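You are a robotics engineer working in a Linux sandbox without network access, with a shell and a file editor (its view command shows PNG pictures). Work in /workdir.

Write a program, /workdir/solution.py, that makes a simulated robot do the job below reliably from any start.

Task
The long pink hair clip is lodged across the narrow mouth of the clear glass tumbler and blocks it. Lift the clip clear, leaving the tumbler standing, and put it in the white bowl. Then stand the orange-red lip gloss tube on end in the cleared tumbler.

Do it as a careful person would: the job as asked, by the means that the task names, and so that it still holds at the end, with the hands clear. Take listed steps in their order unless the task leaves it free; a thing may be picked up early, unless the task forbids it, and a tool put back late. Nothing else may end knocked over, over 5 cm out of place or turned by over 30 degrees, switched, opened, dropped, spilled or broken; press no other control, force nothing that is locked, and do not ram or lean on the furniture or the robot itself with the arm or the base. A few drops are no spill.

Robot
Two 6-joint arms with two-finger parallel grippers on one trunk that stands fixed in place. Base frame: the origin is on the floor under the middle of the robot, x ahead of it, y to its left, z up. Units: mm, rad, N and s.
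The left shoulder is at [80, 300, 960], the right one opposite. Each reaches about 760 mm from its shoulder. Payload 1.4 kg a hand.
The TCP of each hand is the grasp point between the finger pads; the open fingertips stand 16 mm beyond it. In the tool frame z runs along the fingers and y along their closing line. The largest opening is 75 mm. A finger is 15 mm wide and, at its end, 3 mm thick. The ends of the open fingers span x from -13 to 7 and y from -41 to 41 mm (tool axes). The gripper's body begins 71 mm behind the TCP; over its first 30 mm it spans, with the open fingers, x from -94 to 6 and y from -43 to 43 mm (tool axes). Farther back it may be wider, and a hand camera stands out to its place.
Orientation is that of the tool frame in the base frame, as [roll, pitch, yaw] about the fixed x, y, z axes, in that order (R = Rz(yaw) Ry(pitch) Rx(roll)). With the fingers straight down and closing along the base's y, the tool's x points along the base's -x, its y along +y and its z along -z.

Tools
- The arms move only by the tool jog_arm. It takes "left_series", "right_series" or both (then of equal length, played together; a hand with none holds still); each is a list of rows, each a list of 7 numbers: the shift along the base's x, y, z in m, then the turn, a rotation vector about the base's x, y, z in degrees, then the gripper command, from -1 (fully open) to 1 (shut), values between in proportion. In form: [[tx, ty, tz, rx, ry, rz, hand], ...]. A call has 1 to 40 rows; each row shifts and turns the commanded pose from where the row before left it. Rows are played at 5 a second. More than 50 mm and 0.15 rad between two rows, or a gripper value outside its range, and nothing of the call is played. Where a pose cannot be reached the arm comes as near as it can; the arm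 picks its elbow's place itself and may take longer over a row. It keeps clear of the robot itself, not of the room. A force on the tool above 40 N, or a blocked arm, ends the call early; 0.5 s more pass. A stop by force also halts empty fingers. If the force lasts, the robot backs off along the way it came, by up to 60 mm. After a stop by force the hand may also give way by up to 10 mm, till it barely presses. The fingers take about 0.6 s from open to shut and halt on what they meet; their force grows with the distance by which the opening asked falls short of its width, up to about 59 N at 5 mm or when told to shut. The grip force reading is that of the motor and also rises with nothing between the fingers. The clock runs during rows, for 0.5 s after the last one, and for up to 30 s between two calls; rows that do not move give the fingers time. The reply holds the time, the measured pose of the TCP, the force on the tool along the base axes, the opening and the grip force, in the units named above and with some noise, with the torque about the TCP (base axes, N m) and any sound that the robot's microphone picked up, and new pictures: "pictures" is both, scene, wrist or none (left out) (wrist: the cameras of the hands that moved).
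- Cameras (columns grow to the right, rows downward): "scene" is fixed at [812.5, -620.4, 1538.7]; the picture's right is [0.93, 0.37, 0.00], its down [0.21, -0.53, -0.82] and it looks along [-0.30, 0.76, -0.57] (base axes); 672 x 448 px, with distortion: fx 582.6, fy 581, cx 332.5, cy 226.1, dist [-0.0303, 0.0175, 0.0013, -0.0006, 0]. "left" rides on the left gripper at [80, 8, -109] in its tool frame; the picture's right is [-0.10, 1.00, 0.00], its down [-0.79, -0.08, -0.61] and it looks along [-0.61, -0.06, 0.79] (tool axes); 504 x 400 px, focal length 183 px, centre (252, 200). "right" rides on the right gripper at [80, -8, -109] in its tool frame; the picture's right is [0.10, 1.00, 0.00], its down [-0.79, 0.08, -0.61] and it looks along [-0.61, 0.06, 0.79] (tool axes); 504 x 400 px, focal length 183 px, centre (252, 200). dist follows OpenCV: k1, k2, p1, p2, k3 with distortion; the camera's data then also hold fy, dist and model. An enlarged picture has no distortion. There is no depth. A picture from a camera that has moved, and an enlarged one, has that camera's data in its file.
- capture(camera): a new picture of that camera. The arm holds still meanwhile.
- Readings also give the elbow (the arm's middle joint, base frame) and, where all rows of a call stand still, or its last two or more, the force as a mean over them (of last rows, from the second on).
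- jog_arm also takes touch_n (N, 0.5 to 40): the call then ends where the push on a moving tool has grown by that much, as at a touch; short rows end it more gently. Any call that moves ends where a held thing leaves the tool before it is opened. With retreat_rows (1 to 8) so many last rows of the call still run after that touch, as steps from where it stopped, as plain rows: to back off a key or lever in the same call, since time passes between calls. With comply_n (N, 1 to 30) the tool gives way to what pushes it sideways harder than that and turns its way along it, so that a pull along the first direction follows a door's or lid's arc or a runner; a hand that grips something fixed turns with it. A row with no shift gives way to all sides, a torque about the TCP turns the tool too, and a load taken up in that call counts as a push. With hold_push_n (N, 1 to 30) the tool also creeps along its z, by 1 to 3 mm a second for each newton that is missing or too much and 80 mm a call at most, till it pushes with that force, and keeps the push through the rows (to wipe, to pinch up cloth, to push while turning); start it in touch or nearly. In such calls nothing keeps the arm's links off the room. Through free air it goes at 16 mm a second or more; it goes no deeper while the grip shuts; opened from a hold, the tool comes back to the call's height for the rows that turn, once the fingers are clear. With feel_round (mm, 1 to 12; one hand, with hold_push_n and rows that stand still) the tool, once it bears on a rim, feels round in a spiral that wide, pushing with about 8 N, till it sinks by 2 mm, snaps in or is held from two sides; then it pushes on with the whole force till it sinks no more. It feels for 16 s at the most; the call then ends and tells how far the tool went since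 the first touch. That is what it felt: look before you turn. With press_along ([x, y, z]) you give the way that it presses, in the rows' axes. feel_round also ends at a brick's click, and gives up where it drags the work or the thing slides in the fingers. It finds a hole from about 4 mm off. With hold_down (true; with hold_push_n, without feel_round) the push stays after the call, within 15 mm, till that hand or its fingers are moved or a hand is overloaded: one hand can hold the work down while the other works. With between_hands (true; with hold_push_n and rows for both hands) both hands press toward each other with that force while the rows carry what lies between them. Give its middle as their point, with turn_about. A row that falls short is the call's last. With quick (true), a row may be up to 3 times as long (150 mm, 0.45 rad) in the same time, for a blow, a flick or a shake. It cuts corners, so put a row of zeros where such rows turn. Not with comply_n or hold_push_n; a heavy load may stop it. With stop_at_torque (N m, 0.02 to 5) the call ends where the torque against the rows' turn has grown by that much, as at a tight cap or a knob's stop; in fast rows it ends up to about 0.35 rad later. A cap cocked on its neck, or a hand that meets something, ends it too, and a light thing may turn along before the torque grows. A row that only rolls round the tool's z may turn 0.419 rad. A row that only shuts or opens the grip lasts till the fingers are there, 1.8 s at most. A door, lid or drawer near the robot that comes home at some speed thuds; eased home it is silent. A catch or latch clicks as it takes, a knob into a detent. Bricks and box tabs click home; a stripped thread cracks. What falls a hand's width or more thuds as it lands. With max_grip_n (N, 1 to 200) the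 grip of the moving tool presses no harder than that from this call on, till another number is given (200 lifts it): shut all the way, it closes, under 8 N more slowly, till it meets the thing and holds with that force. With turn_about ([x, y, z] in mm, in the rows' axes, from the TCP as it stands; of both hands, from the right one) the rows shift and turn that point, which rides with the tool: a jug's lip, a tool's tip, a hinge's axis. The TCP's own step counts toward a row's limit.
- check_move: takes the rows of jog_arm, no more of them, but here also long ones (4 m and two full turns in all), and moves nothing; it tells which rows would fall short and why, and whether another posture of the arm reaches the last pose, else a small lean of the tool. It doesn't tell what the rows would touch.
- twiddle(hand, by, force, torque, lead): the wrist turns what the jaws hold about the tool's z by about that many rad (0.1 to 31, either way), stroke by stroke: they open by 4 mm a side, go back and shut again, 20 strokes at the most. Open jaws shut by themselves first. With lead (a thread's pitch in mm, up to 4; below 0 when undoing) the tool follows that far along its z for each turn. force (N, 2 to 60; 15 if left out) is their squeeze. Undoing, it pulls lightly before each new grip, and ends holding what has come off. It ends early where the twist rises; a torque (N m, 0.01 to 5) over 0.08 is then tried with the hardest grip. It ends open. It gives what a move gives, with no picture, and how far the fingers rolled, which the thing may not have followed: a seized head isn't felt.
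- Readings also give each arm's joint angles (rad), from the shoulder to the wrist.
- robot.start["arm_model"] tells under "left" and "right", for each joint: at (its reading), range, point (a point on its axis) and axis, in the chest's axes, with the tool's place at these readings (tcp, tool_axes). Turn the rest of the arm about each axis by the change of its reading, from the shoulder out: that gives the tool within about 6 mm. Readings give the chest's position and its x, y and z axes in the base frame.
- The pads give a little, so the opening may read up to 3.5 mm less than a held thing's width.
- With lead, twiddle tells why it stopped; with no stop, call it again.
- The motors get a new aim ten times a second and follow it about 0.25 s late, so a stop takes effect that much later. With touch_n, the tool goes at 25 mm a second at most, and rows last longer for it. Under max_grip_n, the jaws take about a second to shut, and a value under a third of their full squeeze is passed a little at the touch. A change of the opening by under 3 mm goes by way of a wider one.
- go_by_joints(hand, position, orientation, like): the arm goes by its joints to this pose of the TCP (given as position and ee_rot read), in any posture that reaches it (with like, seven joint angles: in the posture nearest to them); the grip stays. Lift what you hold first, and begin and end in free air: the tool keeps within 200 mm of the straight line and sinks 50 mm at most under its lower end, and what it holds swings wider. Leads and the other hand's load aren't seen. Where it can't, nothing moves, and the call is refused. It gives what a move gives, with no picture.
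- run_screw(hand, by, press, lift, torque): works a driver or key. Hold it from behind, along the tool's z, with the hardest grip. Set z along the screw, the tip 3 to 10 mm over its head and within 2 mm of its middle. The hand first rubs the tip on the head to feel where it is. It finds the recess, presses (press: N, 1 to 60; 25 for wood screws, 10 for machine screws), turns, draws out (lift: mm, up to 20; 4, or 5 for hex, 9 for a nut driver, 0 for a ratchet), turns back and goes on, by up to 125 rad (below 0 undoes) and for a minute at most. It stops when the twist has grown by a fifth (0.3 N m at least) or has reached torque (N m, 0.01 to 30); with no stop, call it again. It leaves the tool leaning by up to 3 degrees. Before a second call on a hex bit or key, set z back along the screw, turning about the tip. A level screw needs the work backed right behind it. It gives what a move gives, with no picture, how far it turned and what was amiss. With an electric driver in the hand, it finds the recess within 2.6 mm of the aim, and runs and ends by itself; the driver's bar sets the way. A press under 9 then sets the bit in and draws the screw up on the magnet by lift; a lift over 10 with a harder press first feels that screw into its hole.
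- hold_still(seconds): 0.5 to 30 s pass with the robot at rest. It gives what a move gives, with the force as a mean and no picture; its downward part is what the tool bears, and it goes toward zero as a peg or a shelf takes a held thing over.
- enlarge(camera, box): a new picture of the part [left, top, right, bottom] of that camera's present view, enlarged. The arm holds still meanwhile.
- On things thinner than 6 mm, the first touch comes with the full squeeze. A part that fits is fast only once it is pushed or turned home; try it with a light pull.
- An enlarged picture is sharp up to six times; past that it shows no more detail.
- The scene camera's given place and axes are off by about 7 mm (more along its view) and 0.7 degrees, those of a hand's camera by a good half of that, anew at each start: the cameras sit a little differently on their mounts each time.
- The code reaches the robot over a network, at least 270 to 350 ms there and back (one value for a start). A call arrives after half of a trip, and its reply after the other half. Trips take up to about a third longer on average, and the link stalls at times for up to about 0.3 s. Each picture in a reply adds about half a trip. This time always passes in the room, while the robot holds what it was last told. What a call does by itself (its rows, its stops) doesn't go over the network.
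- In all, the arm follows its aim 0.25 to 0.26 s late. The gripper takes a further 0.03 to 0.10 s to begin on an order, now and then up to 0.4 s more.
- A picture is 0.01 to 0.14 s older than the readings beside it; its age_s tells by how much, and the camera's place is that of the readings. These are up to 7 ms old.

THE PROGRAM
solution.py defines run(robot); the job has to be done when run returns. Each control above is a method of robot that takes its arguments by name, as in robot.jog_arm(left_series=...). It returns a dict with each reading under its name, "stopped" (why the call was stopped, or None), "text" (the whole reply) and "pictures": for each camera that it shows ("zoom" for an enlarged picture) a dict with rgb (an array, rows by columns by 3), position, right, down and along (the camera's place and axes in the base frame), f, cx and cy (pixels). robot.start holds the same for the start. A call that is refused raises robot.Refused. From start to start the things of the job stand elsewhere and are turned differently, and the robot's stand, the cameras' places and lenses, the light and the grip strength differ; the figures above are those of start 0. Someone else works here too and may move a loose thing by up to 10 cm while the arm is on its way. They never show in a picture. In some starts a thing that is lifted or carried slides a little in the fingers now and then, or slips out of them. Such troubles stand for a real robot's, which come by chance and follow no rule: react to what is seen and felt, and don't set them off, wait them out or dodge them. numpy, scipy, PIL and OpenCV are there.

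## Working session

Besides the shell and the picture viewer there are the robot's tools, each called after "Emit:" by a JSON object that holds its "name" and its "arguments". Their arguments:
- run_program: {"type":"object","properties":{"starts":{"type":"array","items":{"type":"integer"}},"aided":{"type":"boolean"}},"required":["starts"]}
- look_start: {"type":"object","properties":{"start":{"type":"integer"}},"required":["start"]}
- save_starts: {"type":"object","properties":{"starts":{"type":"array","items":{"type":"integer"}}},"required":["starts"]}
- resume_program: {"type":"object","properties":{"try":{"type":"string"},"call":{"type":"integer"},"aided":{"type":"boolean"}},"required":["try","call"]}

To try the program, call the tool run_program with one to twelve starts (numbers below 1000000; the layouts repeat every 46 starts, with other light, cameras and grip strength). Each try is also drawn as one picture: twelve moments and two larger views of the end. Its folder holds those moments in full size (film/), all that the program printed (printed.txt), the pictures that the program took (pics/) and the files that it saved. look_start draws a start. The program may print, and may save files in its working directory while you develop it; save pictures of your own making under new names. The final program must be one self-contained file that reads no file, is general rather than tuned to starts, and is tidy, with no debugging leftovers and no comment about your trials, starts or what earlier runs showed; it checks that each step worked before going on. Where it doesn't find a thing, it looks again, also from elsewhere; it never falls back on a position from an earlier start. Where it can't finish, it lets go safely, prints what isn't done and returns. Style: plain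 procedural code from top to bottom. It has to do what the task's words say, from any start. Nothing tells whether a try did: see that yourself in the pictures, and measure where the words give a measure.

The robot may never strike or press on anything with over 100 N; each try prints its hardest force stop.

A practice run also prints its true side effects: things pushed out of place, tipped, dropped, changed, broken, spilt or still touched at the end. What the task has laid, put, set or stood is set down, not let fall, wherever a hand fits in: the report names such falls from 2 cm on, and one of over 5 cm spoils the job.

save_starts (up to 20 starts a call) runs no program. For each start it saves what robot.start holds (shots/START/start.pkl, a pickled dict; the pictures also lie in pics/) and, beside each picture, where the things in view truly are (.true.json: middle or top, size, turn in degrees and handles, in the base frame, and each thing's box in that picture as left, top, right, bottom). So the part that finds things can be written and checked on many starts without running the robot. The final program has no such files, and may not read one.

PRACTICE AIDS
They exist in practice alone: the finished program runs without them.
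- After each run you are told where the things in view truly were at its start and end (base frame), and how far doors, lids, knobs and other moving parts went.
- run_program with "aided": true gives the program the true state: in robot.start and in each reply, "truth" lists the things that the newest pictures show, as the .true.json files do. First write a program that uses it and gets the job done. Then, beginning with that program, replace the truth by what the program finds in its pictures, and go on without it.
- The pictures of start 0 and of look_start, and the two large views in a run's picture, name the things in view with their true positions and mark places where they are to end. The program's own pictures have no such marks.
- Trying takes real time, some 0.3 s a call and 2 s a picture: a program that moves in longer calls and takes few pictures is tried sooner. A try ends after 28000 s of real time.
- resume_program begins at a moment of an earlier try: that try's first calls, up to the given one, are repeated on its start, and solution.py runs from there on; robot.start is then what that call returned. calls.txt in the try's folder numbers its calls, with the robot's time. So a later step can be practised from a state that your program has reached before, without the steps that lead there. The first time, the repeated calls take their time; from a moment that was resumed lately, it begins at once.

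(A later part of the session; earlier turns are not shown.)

Emit:
{"name": "run_program", "arguments": {"starts": [493,494,495,496,497,499,500,501,502,505]}}

```text
start 493: the program ran to its end; ended at 295 s after 185 calls; force stops 0; side effects: none; picture: runs/031_start493/film.png
truly, at the start (base frame, mm): banana hair clip middle [658.0, 247.0, 922.0], turned 170.0 degrees; mixing dish middle [586.0, 91.0, 843.0], turned 127.0 degrees; lip gloss tube middle [740.0, -120.0, 850.0], turned -180.0 degrees; tumbler middle [659.0, 252.0, 866.0], turned 170.0 degrees; banana hair clip clasp middle [654.0, 250.0, 932.0], turned to -0.0 degrees (shut 0.0, open 100.0); fitness watch middle [705.0, -275.0, 829.0], turned -120.0 degrees; charging puck middle [703.0, -278.0, 823.0], turned 180.0 degrees; dark hair ribbon middle [287.0, 605.0, 1053.0], its own corners [[266.0, 589.0, 927.0], [301.0, 591.0, 925.0], [304.0, 632.0, 938.0], [271.0, 618.0, 935.0]], 12% lying open; end vanity drawer middle [703.0, 292.0, 687.0], slid to 0.0 (shut 0.0, open 330.0); shallow vanity drawer middle [704.0, -344.0, 687.0], slid to 0.0 (shut 0.0, open 330.0); lip gloss tube cap middle [740.0, -120.0, 890.0], turned -180.0 degrees; watch cord middle [791.0, -334.0, 877.0]; tiger hair ribbon middle [218.0, 595.0, 1094.0], its own corners [[181.0, 596.0, 1012.0], [243.0, 586.0, 1006.0], [246.0, 587.0, 1022.0], [190.0, 626.0, 1020.0]], 13% lying open; blush case lid middle [826.0, -335.0, 868.0], turned to -0.0 degrees (shut 0.0, open 110.0); blush case middle [826.0, -335.0, 853.0], turned -80.0 degrees; cat figurine middle [422.0, 648.0, 1152.0], turned 0.0 degrees
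truly, at the end (base frame, mm): banana hair clip middle [597.0, 90.0, 856.0], turned 83.0 degrees; mixing dish middle [586.0, 91.0, 843.0], turned 128.0 degrees; tumbler middle [659.0, 252.0, 866.0], turned 171.0 degrees; dark hair ribbon middle [287.0, 605.0, 1053.0], its own corners [[266.0, 589.0, 927.0], [301.0, 591.0, 925.0], [304.0, 632.0, 938.0], [271.0, 618.0, 935.0]], 12% lying open; tiger hair ribbon middle [218.0, 595.0, 1094.0], its own corners [[181.0, 596.0, 1012.0], [243.0, 586.0, 1006.0], [246.0, 587.0, 1022.0], [190.0, 626.0, 1020.0]], 13% lying open; lip gloss tube cap middle [662.0, 253.0, 902.0], turned -132.0 degrees; cat figurine middle [422.0, 648.0, 1152.0], turned 0.0 degrees; banana hair clip clasp middle [595.0, 95.0, 866.0], turned to -0.0 degrees (shut 0.0, open 100.0); pillar candle middle [372.0, 656.0, 1171.0], turned -180.0 degrees; pillar candle middle [324.0, 657.0, 1171.0], turned 180.0 degrees; fitness watch middle [705.0, -275.0, 829.0], turned -120.0 degrees; charging puck middle [703.0, -278.0, 823.0], turned 180.0 degrees; rose hair ribbon middle [153.0, 490.0, 1301.0], its own corners [[107.0, 495.0, 1154.0], [168.0, 484.0, 1144.0], [200.0, 508.0, 1205.0], [136.0, 487.0, 1188.0]], 7% lying open; toadstool figurine middle [488.0, 671.0, 1167.0], turned 0.0 degrees; sheep figurine middle [565.0, 649.0, 1137.0], turned 0.0 degrees; swab box middle [618.0, 644.0, 1156.0], turned 0.0 degrees
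truly, parts that move: banana hair clip clasp turns from 0 (shut) to 100 (open) degrees: -0 at the start, -0 to -0 on the way, -0 at the end; end vanity drawer slides from 0 (shut) to 330 (open) mm: 0 at the start, 0 to 0 on the way, 0 at the end; shallow vanity drawer slides from 0 (shut) to 330 (open) mm: 0 at the start, 0 to 0 on the way, 0 at the end; blush case lid turns from 0 (shut) to 110 (open) degrees: -0 at the start, -0 to -0 on the way, -0 at the end
The left arm was stopped: stopped in row 8 (left hand): the held thing left the tool; the commanded pose is now the measured one
The tube has slipped out of the fingers.
The hair clip lies in the bowl and the lip gloss tube stands in the tumbler.

start 494: the program ran to its end; ended at 170 s after 104 calls; force stops 0; side effects: none; picture: runs/031_start494/film.png
truly, at the start (base frame, mm): banana hair clip middle [584.0, 392.0, 922.0], turned 89.0 degrees; mixing dish middle [529.0, 113.0, 843.0], turned -157.0 degrees; lip gloss tube middle [690.0, -20.0, 850.0], turned -180.0 degrees; tumbler middle [589.0, 392.0, 866.0], turned 89.0 degrees; dark hair ribbon middle [237.0, 705.0, 1053.0], its own corners [[216.0, 689.0, 927.0], [251.0, 691.0, 925.0], [254.0, 732.0, 938.0], [221.0, 718.0, 935.0]], 12% lying open; tiger hair ribbon middle [168.0, 695.0, 1094.0], its own corners [[131.0, 696.0, 1012.0], [193.0, 686.0, 1006.0], [196.0, 687.0, 1022.0], [140.0, 726.0, 1020.0]], 13% lying open; fitness watch middle [655.0, -175.0, 829.0], turned -120.0 degrees; charging puck middle [653.0, -178.0, 823.0], turned 180.0 degrees; shallow vanity drawer middle [654.0, -244.0, 687.0], slid to 0.0 (shut 0.0, open 330.0); sheep figurine middle [47.0, 751.0, 1135.0], turned 0.0 degrees; watch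 cord middle [741.0, -234.0, 877.0]; pillar candle middle [274.0, 757.0, 1171.0], turned 180.0 degrees; cat figurine middle [372.0, 748.0, 1152.0], turned 0.0 degrees; pillar candle middle [322.0, 756.0, 1171.0], turned -180.0 degrees; blush case lid middle [776.0, -235.0, 868.0], turned to -0.0 degrees (shut 0.0, open 110.0); blush case middle [776.0, -235.0, 853.0], turned -80.0 degrees
truly, at the end (base frame, mm): banana hair clip middle [527.0, 104.0, 857.0], turned 165.0 degrees; mixing dish middle [530.0, 113.0, 843.0], turned -158.0 degrees; tumbler middle [589.0, 392.0, 866.0], turned 89.0 degrees; lip gloss tube cap middle [583.0, 393.0, 902.0], turned -168.0 degrees; banana hair clip clasp middle [523.0, 113.0, 864.0], turned to -0.0 degrees (shut 0.0, open 100.0); fitness watch middle [655.0, -175.0, 829.0], turned -120.0 degrees; charging puck middle [653.0, -178.0, 823.0], turned 180.0 degrees; dark hair ribbon middle [237.0, 705.0, 1053.0], its own corners [[216.0, 689.0, 927.0], [251.0, 691.0, 925.0], [254.0, 732.0, 938.0], [221.0, 718.0, 935.0]], 12% lying open; watch cord middle [741.0, -234.0, 877.0]; soap bar middle [745.0, -376.0, 834.0], turned -72.0 degrees; black hair ribbon middle [253.0, 589.0, 1326.0], its own corners [[217.0, 593.0, 1215.0], [260.0, 587.0, 1208.0], [283.0, 595.0, 1233.0], [235.0, 587.0, 1226.0]], 7% lying open; blush case lid middle [776.0, -235.0, 868.0], turned to -0.0 degrees (shut 0.0, open 110.0); floral hair ribbon middle [181.0, 587.0, 1316.0], its own corners [[139.0, 593.0, 1187.0], [203.0, 574.0, 1179.0], [224.0, 595.0, 1225.0], [153.0, 584.0, 1215.0]], 7% lying open; shallow vanity drawer middle [654.0, -244.0, 687.0], slid to 0.0 (shut 0.0, open 330.0); cat figurine middle [372.0, 748.0, 1152.0], turned 0.0 degrees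; blush case middle [776.0, -235.0, 853.0], turned -80.0 degrees
truly, parts that move: shallow vanity drawer slides from 0 (shut) to 330 (open) mm: 0 at the start, 0 to 0 on the way, 0 at the end; blush case lid turns from 0 (shut) to 110 (open) degrees: -0 at the start, -0 to -0 on the way, -0 at the end; banana hair clip clasp turns from 0 (shut) to 100 (open) degrees: -0 at the start, -0 to -0 on the way, -0 at the end; end vanity drawer slides from 0 (shut) to 330 (open) mm: 0 at the start, 0 to 0 on the way, 0 at the end
The hair clip lies in the bowl and the lip gloss tube stands in the tumbler.

start 495: the program ran to its end; ended at 164 s after 103 calls; force stops 0; side effects: none; picture: runs/031_start495/film.png
truly, at the start (base frame, mm): banana hair clip middle [651.0, 212.0, 922.0], turned 63.0 degrees; mixing dish middle [550.0, 46.0, 843.0], turned -108.0 degrees; lip gloss tube middle [690.0, -70.0, 850.0], turned -180.0 degrees; tumbler middle [655.0, 210.0, 866.0], turned 63.0 degrees; fitness watch middle [655.0, -225.0, 829.0], turned -120.0 degrees; charging puck middle [653.0, -228.0, 823.0], turned 180.0 degrees; banana hair clip clasp middle [655.0, 215.0, 932.0], turned to -0.0 degrees (shut 0.0, open 100.0); shallow vanity drawer middle [654.0, -294.0, 687.0], slid to 0.0 (shut 0.0, open 330.0); end vanity drawer middle [653.0, 342.0, 687.0], slid to 0.0 (shut 0.0, open 330.0); watch cord middle [741.0, -284.0, 877.0]; lip gloss tube cap middle [690.0, -70.0, 890.0], turned -180.0 degrees; blush case lid middle [776.0, -285.0, 868.0], turned to -0.0 degrees (shut 0.0, open 110.0); blush case middle [776.0, -285.0, 853.0], turned -80.0 degrees; balm tin lid middle [778.0, -284.0, 838.0], turned -120.0 degrees; balm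 tin middle [778.0, -284.0, 830.0], turned -120.0 degrees; dark hair ribbon middle [237.0, 655.0, 1053.0], its own corners [[216.0, 639.0, 927.0], [251.0, 641.0, 925.0], [254.0, 682.0, 938.0], [221.0, 668.0, 935.0]], 12% lying open
truly, at the end (base frame, mm): banana hair clip middle [544.0, 49.0, 856.0], turned 59.0 degrees; mixing dish middle [553.0, 42.0, 843.0], turned -104.0 degrees; lip gloss tube middle [657.0, 212.0, 862.0], turned -165.0 degrees; tumbler middle [655.0, 210.0, 866.0], turned 64.0 degrees; lip gloss tube cap middle [657.0, 212.0, 902.0], turned -165.0 degrees; banana hair clip clasp middle [552.0, 49.0, 863.0], turned to -0.0 degrees (shut 0.0, open 100.0); fitness watch middle [655.0, -225.0, 829.0], turned -120.0 degrees; charging puck middle [653.0, -228.0, 823.0], turned 180.0 degrees; dark hair ribbon middle [237.0, 655.0, 1053.0], its own corners [[216.0, 639.0, 927.0], [251.0, 641.0, 925.0], [254.0, 682.0, 938.0], [221.0, 668.0, 935.0]], 12% lying open; watch cord middle [741.0, -284.0, 877.0]; end vanity drawer middle [653.0, 342.0, 687.0], slid to 0.0 (shut 0.0, open 330.0); sheep figurine middle [515.0, 699.0, 1137.0], turned 0.0 degrees; soap bar middle [745.0, -426.0, 834.0], turned -72.0 degrees; blush case lid middle [776.0, -285.0, 868.0], turned to -0.0 degrees (shut 0.0, open 110.0); shallow vanity drawer middle [654.0, -294.0, 687.0], slid to 0.0 (shut 0.0, open 330.0); blush case middle [776.0, -285.0, 853.0], turned -80.0 degrees
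truly, parts that move: banana hair clip clasp turns from 0 (shut) to 100 (open) degrees: -0 at the start, -0 to -0 on the way, -0 at the end; shallow vanity drawer slides from 0 (shut) to 330 (open) mm: 0 at the start, 0 to 0 on the way, 0 at the end; end vanity drawer slides from 0 (shut) to 330 (open) mm: 0 at the start, 0 to 0 on the way, 0 at the end; blush case lid turns from 0 (shut) to 110 (open) degrees: -0 at the start, -0 to -0 on the way, -0 at the end
The hair clip lies in the bowl and the lip gloss tube stands in the tumbler.

start 496: the program ran to its end; ended at 163 s after 109 calls; force stops 0; side effects: none; picture: runs/031_start496/film.png
truly, at the start (base frame, mm): banana hair clip middle [683.0, 289.0, 922.0], turned -26.0 degrees; mixing dish middle [638.0, 145.0, 843.0], turned -134.0 degrees; lip gloss tube middle [690.0, -20.0, 850.0], turned -180.0 degrees; tumbler middle [681.0, 285.0, 866.0], turned -26.0 degrees; fitness watch middle [655.0, -175.0, 829.0], turned -120.0 degrees; charging puck middle [653.0, -178.0, 823.0], turned 180.0 degrees; banana hair clip clasp middle [686.0, 285.0, 932.0], turned to -0.0 degrees (shut 0.0, open 100.0); shallow vanity drawer middle [654.0, -244.0, 687.0], slid to 0.0 (shut 0.0, open 330.0); end vanity drawer middle [653.0, 392.0, 687.0], slid to 0.0 (shut 0.0, open 330.0); watch cord middle [741.0, -234.0, 877.0]; soap bar middle [745.0, -376.0, 834.0], turned -72.0 degrees; blush case lid middle [776.0, -235.0, 868.0], turned to -0.0 degrees (shut 0.0, open 110.0); blush case middle [776.0, -235.0, 853.0], turned -80.0 degrees; balm tin lid middle [778.0, -234.0, 838.0], turned -120.0 degrees; balm tin middle [778.0, -234.0, 830.0], turned -120.0 degrees; lip gloss tube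 cap middle [690.0, -20.0, 890.0], turned -180.0 degrees
truly, at the end (base frame, mm): banana hair clip middle [646.0, 138.0, 856.0], turned -134.0 degrees; mixing dish middle [638.0, 145.0, 843.0], turned -134.0 degrees; tumbler middle [681.0, 285.0, 866.0], turned -26.0 degrees; lip gloss tube cap middle [680.0, 288.0, 902.0], turned -174.0 degrees; banana hair clip clasp middle [638.0, 139.0, 863.0], turned to -0.0 degrees (shut 0.0, open 100.0); fitness watch middle [655.0, -175.0, 829.0], turned -120.0 degrees; charging puck middle [653.0, -178.0, 823.0], turned 180.0 degrees; watch cord middle [741.0, -234.0, 877.0]; soap bar middle [745.0, -376.0, 834.0], turned -72.0 degrees; tiger hair ribbon middle [168.0, 695.0, 1094.0], its own corners [[131.0, 696.0, 1012.0], [193.0, 686.0, 1006.0], [196.0, 687.0, 1022.0], [140.0, 726.0, 1020.0]], 13% lying open; blush case lid middle [776.0, -235.0, 868.0], turned to -0.0 degrees (shut 0.0, open 110.0); shallow vanity drawer middle [654.0, -244.0, 687.0], slid to 0.0 (shut 0.0, open 330.0); end vanity drawer middle [653.0, 392.0, 687.0], slid to 0.0 (shut 0.0, open 330.0); blush case middle [776.0, -235.0, 853.0], turned -80.0 degrees
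truly, parts that move: banana hair clip clasp turns from 0 (shut) to 100 (open) degrees: -0 at the start, -0 to -0 on the way, -0 at the end; shallow vanity drawer slides from 0 (shut) to 330 (open) mm: 0 at the start, 0 to 0 on the way, 0 at the end; end vanity drawer slides from 0 (shut) to 330 (open) mm: 0 at the start, 0 to 0 on the way, 0 at the end; blush case lid turns from 0 (shut) to 110 (open) degrees: -0 at the start, -0 to -0 on the way, -0 at the end
The hair clip lies in the bowl and the lip gloss tube stands in the tumbler.

start 497: the program ran to its end; ended at 166 s after 110 calls; force stops 0; side effects: none; picture: runs/031_start497/film.png
truly, at the start (base frame, mm): banana hair clip middle [538.0, 288.0, 922.0], turned 153.0 degrees; mixing dish middle [638.0, 119.0, 843.0], turned -158.0 degrees; lip gloss tube middle [690.0, -70.0, 850.0], turned -180.0 degrees; tumbler middle [540.0, 292.0, 866.0], turned 153.0 degrees; banana hair clip clasp middle [535.0, 292.0, 932.0], turned to -0.0 degrees (shut 0.0, open 100.0); fitness watch middle [655.0, -225.0, 829.0], turned -120.0 degrees; charging puck middle [653.0, -228.0, 823.0], turned 180.0 degrees; end vanity drawer middle [653.0, 342.0, 687.0], slid to 0.0 (shut 0.0, open 330.0); shallow vanity drawer middle [654.0, -294.0, 687.0], slid to 0.0 (shut 0.0, open 330.0); watch cord middle [741.0, -284.0, 877.0]; soap bar middle [745.0, -426.0, 834.0], turned -72.0 degrees; lip gloss tube cap middle [690.0, -70.0, 890.0], turned -180.0 degrees; blush case lid middle [776.0, -285.0, 868.0], turned to -0.0 degrees (shut 0.0, open 110.0); blush case middle [776.0, -285.0, 853.0], turned -80.0 degrees; balm tin lid middle [778.0, -284.0, 838.0], turned -120.0 degrees; balm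 tin middle [778.0, -284.0, 830.0], turned -120.0 degrees
truly, at the end (base frame, mm): banana hair clip middle [650.0, 123.0, 856.0], turned 106.0 degrees; mixing dish middle [640.0, 119.0, 843.0], turned -154.0 degrees; lip gloss tube middle [541.0, 294.0, 862.0], turned 177.0 degrees; tumbler middle [540.0, 292.0, 866.0], turned 153.0 degrees; lip gloss tube cap middle [541.0, 294.0, 902.0], turned 177.0 degrees; fitness watch middle [655.0, -225.0, 829.0], turned -120.0 degrees; charging puck middle [653.0, -228.0, 823.0], turned 180.0 degrees; banana hair clip clasp middle [646.0, 127.0, 866.0], turned to -0.0 degrees (shut 0.0, open 100.0); dark hair ribbon middle [237.0, 655.0, 1053.0], its own corners [[216.0, 639.0, 927.0], [251.0, 641.0, 925.0], [254.0, 682.0, 938.0], [221.0, 668.0, 935.0]], 12% lying open; watch cord middle [741.0, -284.0, 877.0]; tiger hair ribbon middle [168.0, 645.0, 1094.0], its own corners [[131.0, 646.0, 1012.0], [193.0, 636.0, 1006.0], [196.0, 637.0, 1022.0], [140.0, 676.0, 1020.0]], 13% lying open; cat figurine middle [372.0, 698.0, 1152.0], turned 0.0 degrees; black hair ribbon middle [253.0, 539.0, 1326.0], its own corners [[217.0, 543.0, 1215.0], [260.0, 537.0, 1208.0], [283.0, 545.0, 1233.0], [235.0, 537.0, 1226.0]], 7% lying open; pillar candle middle [322.0, 706.0, 1171.0], turned -180.0 degrees; floral hair ribbon middle [181.0, 537.0, 1316.0], its own corners [[139.0, 543.0, 1187.0], [203.0, 524.0, 1179.0], [224.0, 545.0, 1225.0], [153.0, 534.0, 1215.0]], 7% lying open; end vanity drawer middle [653.0, 342.0, 687.0], slid to 0.0 (shut 0.0, open 330.0)
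truly, parts that move: banana hair clip clasp turns from 0 (shut) to 100 (open) degrees: -0 at the start, -0 to -0 on the way, -0 at the end; end vanity drawer slides from 0 (shut) to 330 (open) mm: 0 at the start, 0 to 0 on the way, 0 at the end; shallow vanity drawer slides from 0 (shut) to 330 (open) mm: 0 at the start, 0 to 0 on the way, 0 at the end; blush case lid turns from 0 (shut) to 110 (open) degrees: -0 at the start, -0 to -0 on the way, -0 at the end
The hair clip lies in the bowl and the lip gloss tube stands in the tumbler.

start 499: the program ran to its end; ended at 169 s after 103 calls; force stops 0; side effects: none; picture: runs/031_start499/film.png
truly, at the start (base frame, mm): banana hair clip middle [568.0, 203.0, 922.0], turned 148.0 degrees; mixing dish middle [655.0, 32.0, 843.0], turned -9.0 degrees; lip gloss tube middle [690.0, -120.0, 850.0], turned -180.0 degrees; tumbler middle [571.0, 207.0, 866.0], turned 148.0 degrees; banana hair clip clasp middle [566.0, 207.0, 932.0], turned to -0.0 degrees (shut 0.0, open 100.0); fitness watch middle [655.0, -275.0, 829.0], turned -120.0 degrees; charging puck middle [653.0, -278.0, 823.0], turned 180.0 degrees; end vanity drawer middle [653.0, 292.0, 687.0], slid to 0.0 (shut 0.0, open 330.0); shallow vanity drawer middle [654.0, -344.0, 687.0], slid to 0.0 (shut 0.0, open 330.0); lip gloss tube cap middle [690.0, -120.0, 890.0], turned -180.0 degrees; watch cord middle [741.0, -334.0, 877.0]; blush case lid middle [776.0, -335.0, 868.0], turned to -0.0 degrees (shut 0.0, open 110.0); blush case middle [776.0, -335.0, 853.0], turned -80.0 degrees; balm tin lid middle [778.0, -334.0, 838.0], turned -120.0 degrees; dark hair ribbon middle [237.0, 605.0, 1053.0], its own corners [[216.0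, 589.0, 927.0], [251.0, 591.0, 925.0], [254.0, 632.0, 938.0], [221.0, 618.0, 935.0]], 12% lying open; balm tin middle [778.0, -334.0, 830.0], turned -120.0 degrees
truly, at the end (base frame, mm): banana hair clip middle [665.0, 27.0, 856.0], turned 63.0 degrees; mixing dish middle [655.0, 32.0, 843.0], turned -9.0 degrees; lip gloss tube middle [572.0, 213.0, 862.0], turned -137.0 degrees; tumbler middle [571.0, 207.0, 866.0], turned 148.0 degrees; lip gloss tube cap middle [572.0, 213.0, 902.0], turned -137.0 degrees; dark hair ribbon middle [237.0, 605.0, 1053.0], its own corners [[216.0, 589.0, 927.0], [251.0, 591.0, 925.0], [254.0, 632.0, 938.0], [221.0, 618.0, 935.0]], 12% lying open; fitness watch middle [655.0, -275.0, 829.0], turned -120.0 degrees; charging puck middle [653.0, -278.0, 823.0], turned 180.0 degrees; tiger hair ribbon middle [168.0, 595.0, 1094.0], its own corners [[131.0, 596.0, 1012.0], [193.0, 586.0, 1006.0], [196.0, 587.0, 1022.0], [140.0, 626.0, 1020.0]], 13% lying open; cat figurine middle [372.0, 648.0, 1152.0], turned 0.0 degrees; black hair ribbon middle [253.0, 489.0, 1326.0], its own corners [[217.0, 493.0, 1215.0], [260.0, 487.0, 1208.0], [283.0, 495.0, 1233.0], [235.0, 487.0, 1226.0]], 7% lying open; pillar candle middle [322.0, 656.0, 1171.0], turned -180.0 degrees; sheep figurine middle [515.0, 649.0, 1137.0], turned 0.0 degrees; watch cord middle [741.0, -334.0, 877.0]; pillar candle middle [274.0, 657.0, 1171.0], turned 180.0 degrees; toadstool figurine middle [438.0, 671.0, 1167.0], turned 0.0 degrees
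truly, parts that move: banana hair clip clasp turns from 0 (shut) to 100 (open) degrees: -0 at the start, -0 to -0 on the way, -0 at the end; end vanity drawer slides from 0 (shut) to 330 (open) mm: 0 at the start, 0 to 0 on the way, 0 at the end; shallow vanity drawer slides from 0 (shut) to 330 (open) mm: 0 at the start, 0 to 0 on the way, 0 at the end; blush case lid turns from 0 (shut) to 110 (open) degrees: -0 at the start, -0 to -0 on the way, -0 at the end
The hair clip lies in the bowl and the lip gloss tube stands in the tumbler.

start 500: the program ran to its end; ended at 168 s after 108 calls; force stops 0; side effects: none; picture: runs/031_start500/film.png
truly, at the start (base frame, mm): banana hair clip middle [611.0, 275.0, 922.0], turned -65.0 degrees; mixing dish middle [560.0, 31.0, 843.0], turned 43.0 degrees; lip gloss tube middle [690.0, -70.0, 850.0], turned -180.0 degrees; tumbler middle [606.0, 273.0, 866.0], turned -65.0 degrees; banana hair clip clasp middle [610.0, 270.0, 932.0], turned to -0.0 degrees (shut 0.0, open 100.0); fitness watch middle [655.0, -225.0, 829.0], turned -120.0 degrees; charging puck middle [653.0, -228.0, 823.0], turned 180.0 degrees; shallow vanity drawer middle [654.0, -294.0, 687.0], slid to 0.0 (shut 0.0, open 330.0); end vanity drawer middle [653.0, 342.0, 687.0], slid to 0.0 (shut 0.0, open 330.0); watch cord middle [741.0, -284.0, 877.0]; lip gloss tube cap middle [690.0, -70.0, 890.0], turned -180.0 degrees; blush case lid middle [776.0, -285.0, 868.0], turned to -0.0 degrees (shut 0.0, open 110.0); blush case middle [776.0, -285.0, 853.0], turned -80.0 degrees; balm tin lid middle [778.0, -284.0, 838.0], turned -120.0 degrees; balm tin middle [778.0, -284.0, 830.0], turned -120.0 degrees; dark hair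 ribbon middle [237.0, 655.0, 1053.0], its own corners [[216.0, 639.0, 927.0], [251.0, 641.0, 925.0], [254.0, 682.0, 938.0], [221.0, 668.0, 935.0]], 12% lying open
truly, at the end (base frame, mm): banana hair clip middle [573.0, 35.0, 856.0], turned -88.0 degrees; mixing dish middle [560.0, 31.0, 843.0], turned 42.0 degrees; lip gloss tube middle [606.0, 274.0, 862.0], turned -133.0 degrees; tumbler middle [606.0, 273.0, 866.0], turned -65.0 degrees; lip gloss tube cap middle [606.0, 274.0, 902.0], turned -133.0 degrees; fitness watch middle [655.0, -225.0, 829.0], turned -120.0 degrees; charging puck middle [653.0, -228.0, 823.0], turned 180.0 degrees; banana hair clip clasp middle [566.0, 30.0, 863.0], turned to -0.0 degrees (shut 0.0, open 100.0); dark hair ribbon middle [237.0, 655.0, 1053.0], its own corners [[216.0, 639.0, 927.0], [251.0, 641.0, 925.0], [254.0, 682.0, 938.0], [221.0, 668.0, 935.0]], 12% lying open; watch cord middle [741.0, -284.0, 877.0]; cat figurine middle [372.0, 698.0, 1152.0], turned 0.0 degrees; tiger hair ribbon middle [168.0, 645.0, 1094.0], its own corners [[131.0, 646.0, 1012.0], [193.0, 636.0, 1006.0], [196.0, 637.0, 1022.0], [140.0, 676.0, 1020.0]], 13% lying open; black hair ribbon middle [253.0, 539.0, 1326.0], its own corners [[217.0, 543.0, 1215.0], [260.0, 537.0, 1208.0], [283.0, 545.0, 1233.0], [235.0, 537.0, 1226.0]], 7% lying open; end vanity drawer middle [653.0, 342.0, 687.0], slid to 0.0 (shut 0.0, open 330.0); sheep figurine middle [515.0, 699.0, 1137.0], turned 0.0 degrees; pillar candle middle [322.0, 706.0, 1171.0], turned -180.0 degrees
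truly, parts that move: banana hair clip clasp turns from 0 (shut) to 100 (open) degrees: -0 at the start, -0 to -0 on the way, -0 at the end; shallow vanity drawer slides from 0 (shut) to 330 (open) mm: 0 at the start, 0 to 0 on the way, 0 at the end; end vanity drawer slides from 0 (shut) to 330 (open) mm: 0 at the start, 0 to 0 on the way, 0 at the end; blush case lid turns from 0 (shut) to 110 (open) degrees: -0 at the start, -0 to -0 on the way, -0 at the end
The hair clip lies in the bowl and the lip gloss tube stands in the tumbler.

start 501: the program ran to its end; ended at 164 s after 99 calls; force stops 0; side effects: none; picture: runs/031_start501/film.png
truly, at the start (base frame, mm): banana hair clip middle [603.0, 326.0, 922.0], turned 168.0 degrees; mixing dish middle [523.0, -27.0, 843.0], turned -115.0 degrees; lip gloss tube middle [690.0, -70.0, 850.0], turned -180.0 degrees; tumbler middle [604.0, 331.0, 866.0], turned 168.0 degrees; banana hair clip clasp middle [599.0, 330.0, 932.0], turned to -0.0 degrees (shut 0.0, open 100.0); fitness watch middle [655.0, -225.0, 829.0], turned -120.0 degrees; charging puck middle [653.0, -228.0, 823.0], turned 180.0 degrees; end vanity drawer middle [653.0, 342.0, 687.0], slid to 0.0 (shut 0.0, open 330.0); shallow vanity drawer middle [654.0, -294.0, 687.0], slid to 0.0 (shut 0.0, open 330.0); watch cord middle [741.0, -284.0, 877.0]; lip gloss tube cap middle [690.0, -70.0, 890.0], turned -180.0 degrees; blush case lid middle [776.0, -285.0, 868.0], turned to -0.0 degrees (shut 0.0, open 110.0); blush case middle [776.0, -285.0, 853.0], turned -80.0 degrees; balm tin lid middle [778.0, -284.0, 838.0], turned -120.0 degrees; balm tin middle [778.0, -284.0, 830.0], turned -120.0 degrees; dark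 hair ribbon middle [237.0, 655.0, 1053.0], its own corners [[216.0, 639.0, 927.0], [251.0, 641.0, 925.0], [254.0, 682.0, 938.0], [221.0, 668.0, 935.0]], 12% lying open
truly, at the end (base frame, mm): banana hair clip middle [534.0, -33.0, 856.0], turned 57.0 degrees; mixing dish middle [523.0, -27.0, 843.0], turned -115.0 degrees; lip gloss tube middle [603.0, 335.0, 862.0], turned -146.0 degrees; tumbler middle [604.0, 331.0, 866.0], turned 168.0 degrees; lip gloss tube cap middle [603.0, 335.0, 902.0], turned -146.0 degrees; fitness watch middle [655.0, -225.0, 829.0], turned -120.0 degrees; charging puck middle [653.0, -228.0, 823.0], turned 180.0 degrees; banana hair clip clasp middle [534.0, -27.0, 866.0], turned to -0.0 degrees (shut 0.0, open 100.0); dark hair ribbon middle [237.0, 655.0, 1053.0], its own corners [[216.0, 639.0, 927.0], [251.0, 641.0, 925.0], [254.0, 682.0, 938.0], [221.0, 668.0, 935.0]], 12% lying open; watch cord middle [741.0, -284.0, 877.0]; tiger hair ribbon middle [168.0, 645.0, 1094.0], its own corners [[131.0, 646.0, 1012.0], [193.0, 636.0, 1006.0], [196.0, 637.0, 1022.0], [140.0, 676.0, 1020.0]], 13% lying open; cat figurine middle [372.0, 698.0, 1152.0], turned 0.0 degrees; black hair ribbon middle [253.0, 539.0, 1326.0], its own corners [[217.0, 543.0, 1215.0], [260.0, 537.0, 1208.0], [283.0, 545.0, 1233.0], [235.0, 537.0, 1226.0]], 7% lying open; pillar candle middle [322.0, 706.0, 1171.0], turned -180.0 degrees; floral hair ribbon middle [181.0, 537.0, 1316.0], its own corners [[139.0, 543.0, 1187.0], [203.0, 524.0, 1179.0], [224.0, 545.0, 1225.0], [153.0, 534.0, 1215.0]], 7% lying open; end vanity drawer middle [653.0, 342.0, 687.0], slid to 0.0 (shut 0.0, open 330.0)
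truly, parts that move: banana hair clip clasp turns from 0 (shut) to 100 (open) degrees: -0 at the start, -0 to -0 on the way, -0 at the end; end vanity drawer slides from 0 (shut) to 330 (open) mm: 0 at the start, 0 to 0 on the way, 0 at the end; shallow vanity drawer slides from 0 (shut) to 330 (open) mm: 0 at the start, 0 to 0 on the way, 0 at the end; blush case lid turns from 0 (shut) to 110 (open) degrees: -0 at the start, -0 to -0 on the way, -0 at the end
The hair clip lies in the bowl and the lip gloss tube stands in the tumbler.

start 502: the program ran to its end; ended at 242 s after 151 calls; force stops 0; side effects: none; picture: runs/031_start502/film.png
truly, at the start (base frame, mm): banana hair clip middle [626.0, 286.0, 922.0], turned 84.0 degrees; mixing dish middle [609.0, 58.0, 843.0], turned 15.0 degrees; lip gloss tube middle [740.0, -70.0, 850.0], turned -180.0 degrees; tumbler middle [631.0, 285.0, 866.0], turned 84.0 degrees; banana hair clip clasp middle [629.0, 290.0, 932.0], turned to -0.0 degrees (shut 0.0, open 100.0); fitness watch middle [705.0, -225.0, 829.0], turned -120.0 degrees; charging puck middle [703.0, -228.0, 823.0], turned 180.0 degrees; end vanity drawer middle [703.0, 342.0, 687.0], slid to 0.0 (shut 0.0, open 330.0); shallow vanity drawer middle [704.0, -294.0, 687.0], slid to 0.0 (shut 0.0, open 330.0); watch cord middle [791.0, -284.0, 877.0]; dark hair ribbon middle [287.0, 655.0, 1053.0], its own corners [[266.0, 639.0, 927.0], [301.0, 641.0, 925.0], [304.0, 682.0, 938.0], [271.0, 668.0, 935.0]], 12% lying open; lip gloss tube cap middle [740.0, -70.0, 890.0], turned -180.0 degrees; soap bar middle [795.0, -426.0, 834.0], turned -72.0 degrees; blush case lid middle [826.0, -285.0, 868.0], turned to -0.0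 degrees (shut 0.0, open 110.0); blush case middle [826.0, -285.0, 853.0], turned -80.0 degrees; balm tin lid middle [828.0, -284.0, 838.0], turned -120.0 degrees
truly, at the end (base frame, mm): banana hair clip middle [616.0, 46.0, 856.0], turned 37.0 degrees; mixing dish middle [610.0, 55.0, 843.0], turned 11.0 degrees; lip gloss tube middle [633.0, 287.0, 862.0], turned -121.0 degrees; tumbler middle [631.0, 285.0, 866.0], turned 83.0 degrees; lip gloss tube cap middle [633.0, 287.0, 902.0], turned -121.0 degrees; dark hair ribbon middle [287.0, 655.0, 1053.0], its own corners [[266.0, 639.0, 927.0], [301.0, 641.0, 925.0], [304.0, 682.0, 938.0], [271.0, 668.0, 935.0]], 12% lying open; tiger hair ribbon middle [218.0, 645.0, 1094.0], its own corners [[181.0, 646.0, 1012.0], [243.0, 636.0, 1006.0], [246.0, 637.0, 1022.0], [190.0, 676.0, 1020.0]], 13% lying open; fitness watch middle [705.0, -225.0, 829.0], turned -120.0 degrees; banana hair clip clasp middle [619.0, 51.0, 866.0], turned to -0.0 degrees (shut 0.0, open 100.0); charging puck middle [703.0, -228.0, 823.0], turned 180.0 degrees; cat figurine middle [422.0, 698.0, 1152.0], turned 0.0 degrees; washcloth middle [142.0, -642.0, 825.0], its own corners [[290.0, -585.0, 823.0], [10.0, -560.0, 823.0], [8.0, -566.0, 829.0], [287.0, -590.0, 829.0]], 53% lying open; watch cord middle [791.0, -284.0, 877.0]
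truly, parts that move: banana hair clip clasp turns from 0 (shut) to 100 (open) degrees: -0 at the start, -0 to -0 on the way, -0 at the end; end vanity drawer slides from 0 (shut) to 330 (open) mm: 0 at the start, 0 to 0 on the way, 0 at the end; shallow vanity drawer slides from 0 (shut) to 330 (open) mm: 0 at the start, 0 to 0 on the way, 0 at the end; blush case lid turns from 0 (shut) to 110 (open) degrees: -0 at the start, -0 to -0 on the way, -0 at the end
The hair clip lies in the bowl and the lip gloss tube stands in the tumbler.

start 505: the program ran to its end; ended at 165 s after 99 calls; force stops 0; side effects: none; picture: runs/031_start505/film.png
truly, at the start (base frame, mm): banana hair clip middle [621.0, 308.0, 922.0], turned 180.0 degrees; mixing dish middle [583.0, 46.0, 843.0], turned 83.0 degrees; lip gloss tube middle [690.0, -70.0, 850.0], turned -180.0 degrees; tumbler middle [621.0, 313.0, 866.0], turned 180.0 degrees; banana hair clip clasp middle [616.0, 311.0, 932.0], turned to -0.0 degrees (shut 0.0, open 100.0); fitness watch middle [655.0, -225.0, 829.0], turned -120.0 degrees; charging puck middle [653.0, -228.0, 823.0], turned 180.0 degrees; shallow vanity drawer middle [654.0, -294.0, 687.0], slid to 0.0 (shut 0.0, open 330.0); end vanity drawer middle [653.0, 342.0, 687.0], slid to 0.0 (shut 0.0, open 330.0); watch cord middle [741.0, -284.0, 877.0]; soap bar middle [745.0, -426.0, 834.0], turned -72.0 degrees; lip gloss tube cap middle [690.0, -70.0, 890.0], turned -180.0 degrees; blush case lid middle [776.0, -285.0, 868.0], turned to -0.0 degrees (shut 0.0, open 110.0); blush case middle [776.0, -285.0, 853.0], turned -80.0 degrees; balm tin lid middle [778.0, -284.0, 838.0], turned -120.0 degrees; balm tin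 middle [778.0, -284.0, 830.0], turned -120.0 degrees
truly, at the end (base frame, mm): banana hair clip middle [590.0, 37.0, 856.0], turned 42.0 degrees; mixing dish middle [583.0, 46.0, 843.0], turned 83.0 degrees; lip gloss tube middle [618.0, 313.0, 862.0], turned -161.0 degrees; tumbler middle [621.0, 313.0, 866.0], turned 180.0 degrees; lip gloss tube cap middle [618.0, 313.0, 902.0], turned -161.0 degrees; fitness watch middle [655.0, -225.0, 829.0], turned -120.0 degrees; charging puck middle [653.0, -228.0, 823.0], turned 180.0 degrees; banana hair clip clasp middle [591.0, 43.0, 866.0], turned to -0.0 degrees (shut 0.0, open 100.0); watch cord middle [741.0, -284.0, 877.0]; end vanity drawer middle [653.0, 342.0, 687.0], slid to 0.0 (shut 0.0, open 330.0); soap bar middle [745.0, -426.0, 834.0], turned -72.0 degrees; blush case lid middle [776.0, -285.0, 868.0], turned to -0.0 degrees (shut 0.0, open 110.0); shallow vanity drawer middle [654.0, -294.0, 687.0], slid to 0.0 (shut 0.0, open 330.0); blush case middle [776.0, -285.0, 853.0], turned -80.0 degrees; balm tin lid middle [778.0, -284.0, 838.0], turned -120.0 degrees
truly, parts that move: banana hair clip clasp turns from 0 (shut) to 100 (open) degrees: -0 at the start, -0 to -0 on the way, -0 at the end; shallow vanity drawer slides from 0 (shut) to 330 (open) mm: 0 at the start, 0 to 0 on the way, 0 at the end; end vanity drawer slides from 0 (shut) to 330 (open) mm: 0 at the start, 0 to 0 on the way, 0 at the end; blush case lid turns from 0 (shut) to 110 (open) degrees: -0 at the start, -0 to -0 on the way, -0 at the end
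The hair clip lies in the bowl and the lip gloss tube stands in the tumbler.
```

View /workdir/runs/030_start488/film.png

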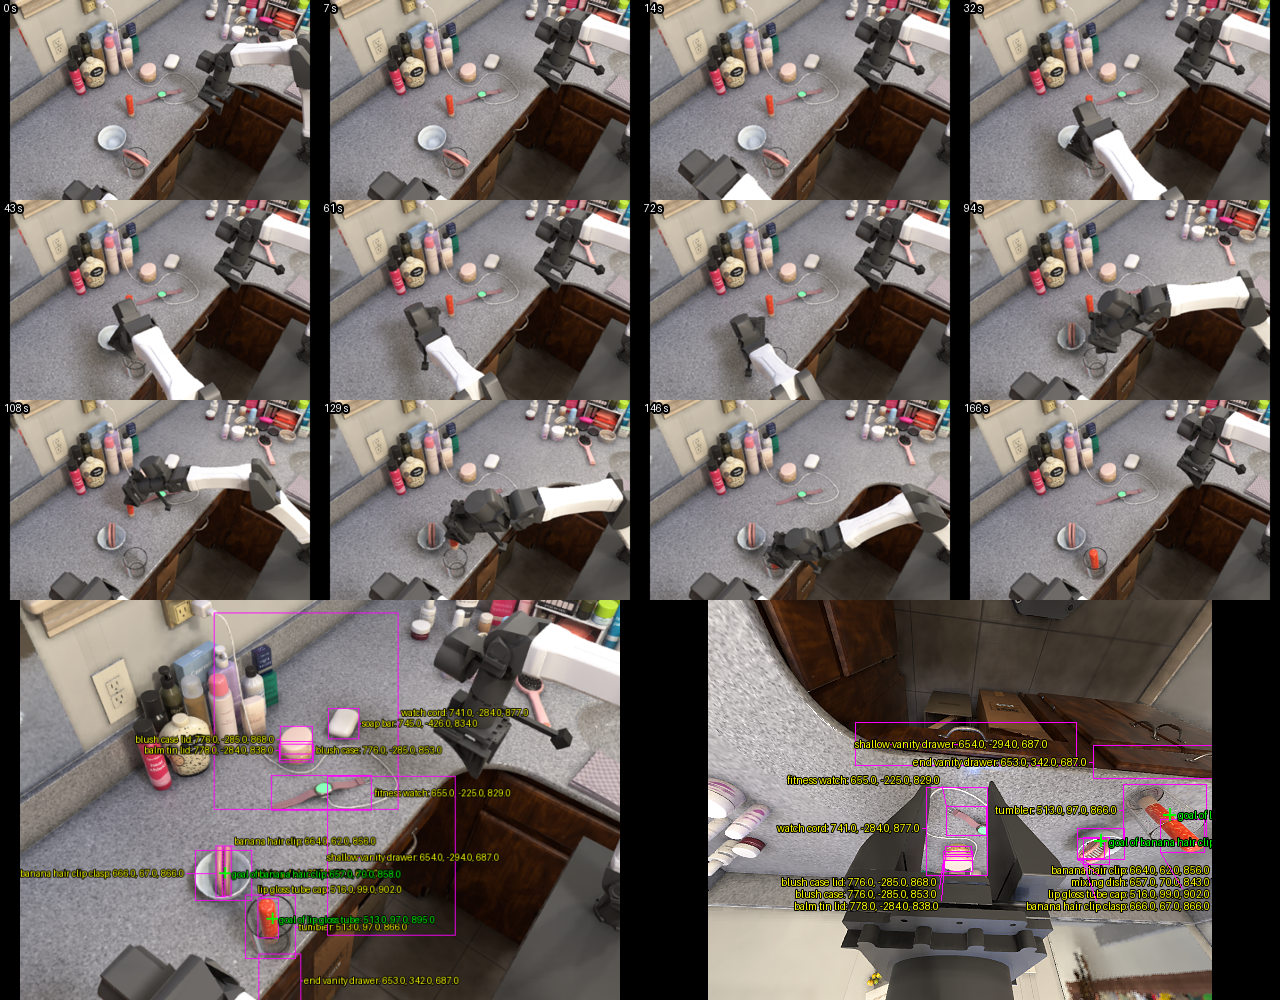

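View /workdir/runs/031_start493/film.png

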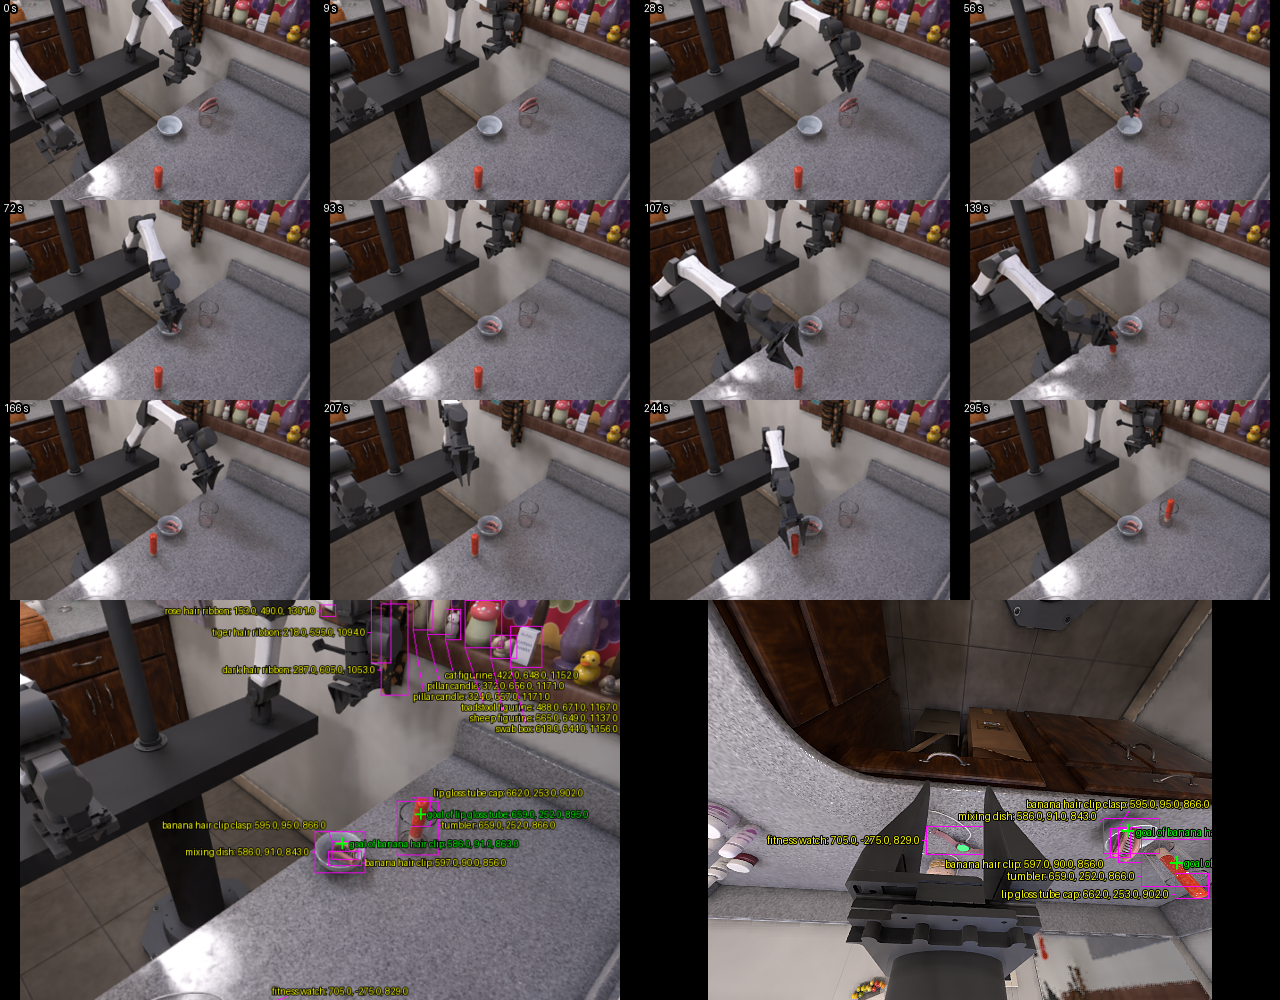

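```bash
cd /workdir && cmp solution.py solution_027.py && echo same && python3 -m py_compile solution.py && echo compiles; grep -nE "truth|open\(|imwrite|pickle|DEBUG|debug|\bstart [0-9]|layout|trial" solution.py | head; echo ---; grep -nE "^import|^from|^class " solution.py; echo ---; sed -n 1,40p solution.py; echo ---; for d in runs/027_* runs/029_* runs/030_* runs/031_*; do n=$(grep -v "^The hair clip lies in the bowl and" $d/printed.txt | wc -l); if [ $n -gt 0 ]; then echo "== $d"; cat $d/printed.txt; fi; done
```

```text
same
compiles
349:        trial = nudged(pose, np.r_[farther * (middle - eye), tipped * sideways], MIDDLES[name])
350:        ring = project(view, place(trial, OUTLINES[name][0]))
434:            def outward(trial):
435:                return (project(view, place(nudged(guess, trial, pivot), points)) * normals).sum(1) / scale
438:            change = fit(lambda trial: outward(trial) - aim, spread, change, scales=(1, 0.7))
444:    trials = [seek(guess, np.r_[0.045 * farther * ray, spin])
446:    results = [refine(*trial[1:]) for trial in sorted(trials, key=lambda trial: -trial[0])[:5]]
499:    trials = [(guess, centred(guess)) for guess in guesses] + [(guesses[0], 0.0)] * coloured
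500:    if len(trials) > 3:
501:        rough = [refine(*trial, 90, scales=(6, 4, 2.5, 1.5, 1)) for trial in trials]
---
6:import itertools
8:import cv2
9:import numpy as np
10:from scipy.spatial import KDTree
11:from scipy.spatial.transform import Rotation
---
"""Lift the hair clip off the tumbler, lay it in the bowl, stand the lip gloss in the tumbler.

Poses are 4 x 4 matrices in the base frame, in mm. The pose of a thing has its origin in the
middle of its underside; z points up through it, and y runs along the clip.
"""
import itertools

import cv2
import numpy as np
from scipy.spatial import KDTree
from scipy.spatial.transform import Rotation

COUNTER = 820.0
WORK_AREA = ((440.0, 920.0), (-330.0, 560.0))
UP = np.array([0.0, 0.0, 1.0])

TUMBLER_RADIUS, TUMBLER_HEIGHT, TUMBLER_FLOOR = 38.3, 92.0, 12.0
BOWL_RADIUS, BOWL_HEIGHT, BOWL_FLOOR = 51.5, 46.0, 5.0
TUBE_RADIUS, TUBE_LENGTH, TUBE_FOOT = 14.0, 118.0, 22.0
GOALS = {"clip": "bowl", "tube": "tumbler"}


# ---------------------------------------------------------------- geometry

def make_pose(position=(0, 0, 0), rotation=np.eye(3)):
    position, rotation = np.asarray(position, float), np.asarray(rotation, float)
    pose = np.zeros(np.broadcast_shapes(position.shape[:-1], rotation.shape[:-2]) + (4, 4))
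    pose[..., :3, :3], pose[..., :3, 3], pose[..., 3, 3] = rotation, position, 1.0
    return pose


def turn(axes, degrees):
    """Rotation matrix or matrices from Euler angles."""
    return Rotation.from_euler(axes, degrees, degrees=True).as_matrix()


def twist(degrees):
    """Rotation matrix or matrices from a rotation vector."""
    return Rotation.from_rotvec(degrees, degrees=True).as_matrix()

---
== runs/027_start473
The left arm was stopped: stopped in row 8 (left hand): the held thing left the tool; the commanded pose is now the measured one
The tube has slipped out of the fingers.
The left arm was stopped: stopped in row 8 (left hand): the held thing left the tool; the commanded pose is now the measured one
The tube has slipped out of the fingers.
The hair clip lies in the bowl and the lip gloss tube stands in the tumbler.
== runs/027_start476
The left arm was stopped: stopped in row 8 (left hand): the held thing left the tool; the commanded pose is now the measured one
The clip has slipped out of the fingers.
Stopping: neither hand can take the clip and reach the bowl with it.
Not done: the hair clip is not in the bowl.
Not done: the lip gloss tube does not stand in the tumbler.
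== runs/027_start484
The left arm was stopped: stopped in row 2 (left hand): the held thing left the tool; the commanded pose is now the measured one
The tube has slipped out of the fingers.
The hair clip lies in the bowl and the lip gloss tube stands in the tumbler.
== runs/031_start493
The left arm was stopped: stopped in row 8 (left hand): the held thing left the tool; the commanded pose is now the measured one
The tube has slipped out of the fingers.
The hair clip lies in the bowl and the lip gloss tube stands in the tumbler.
```

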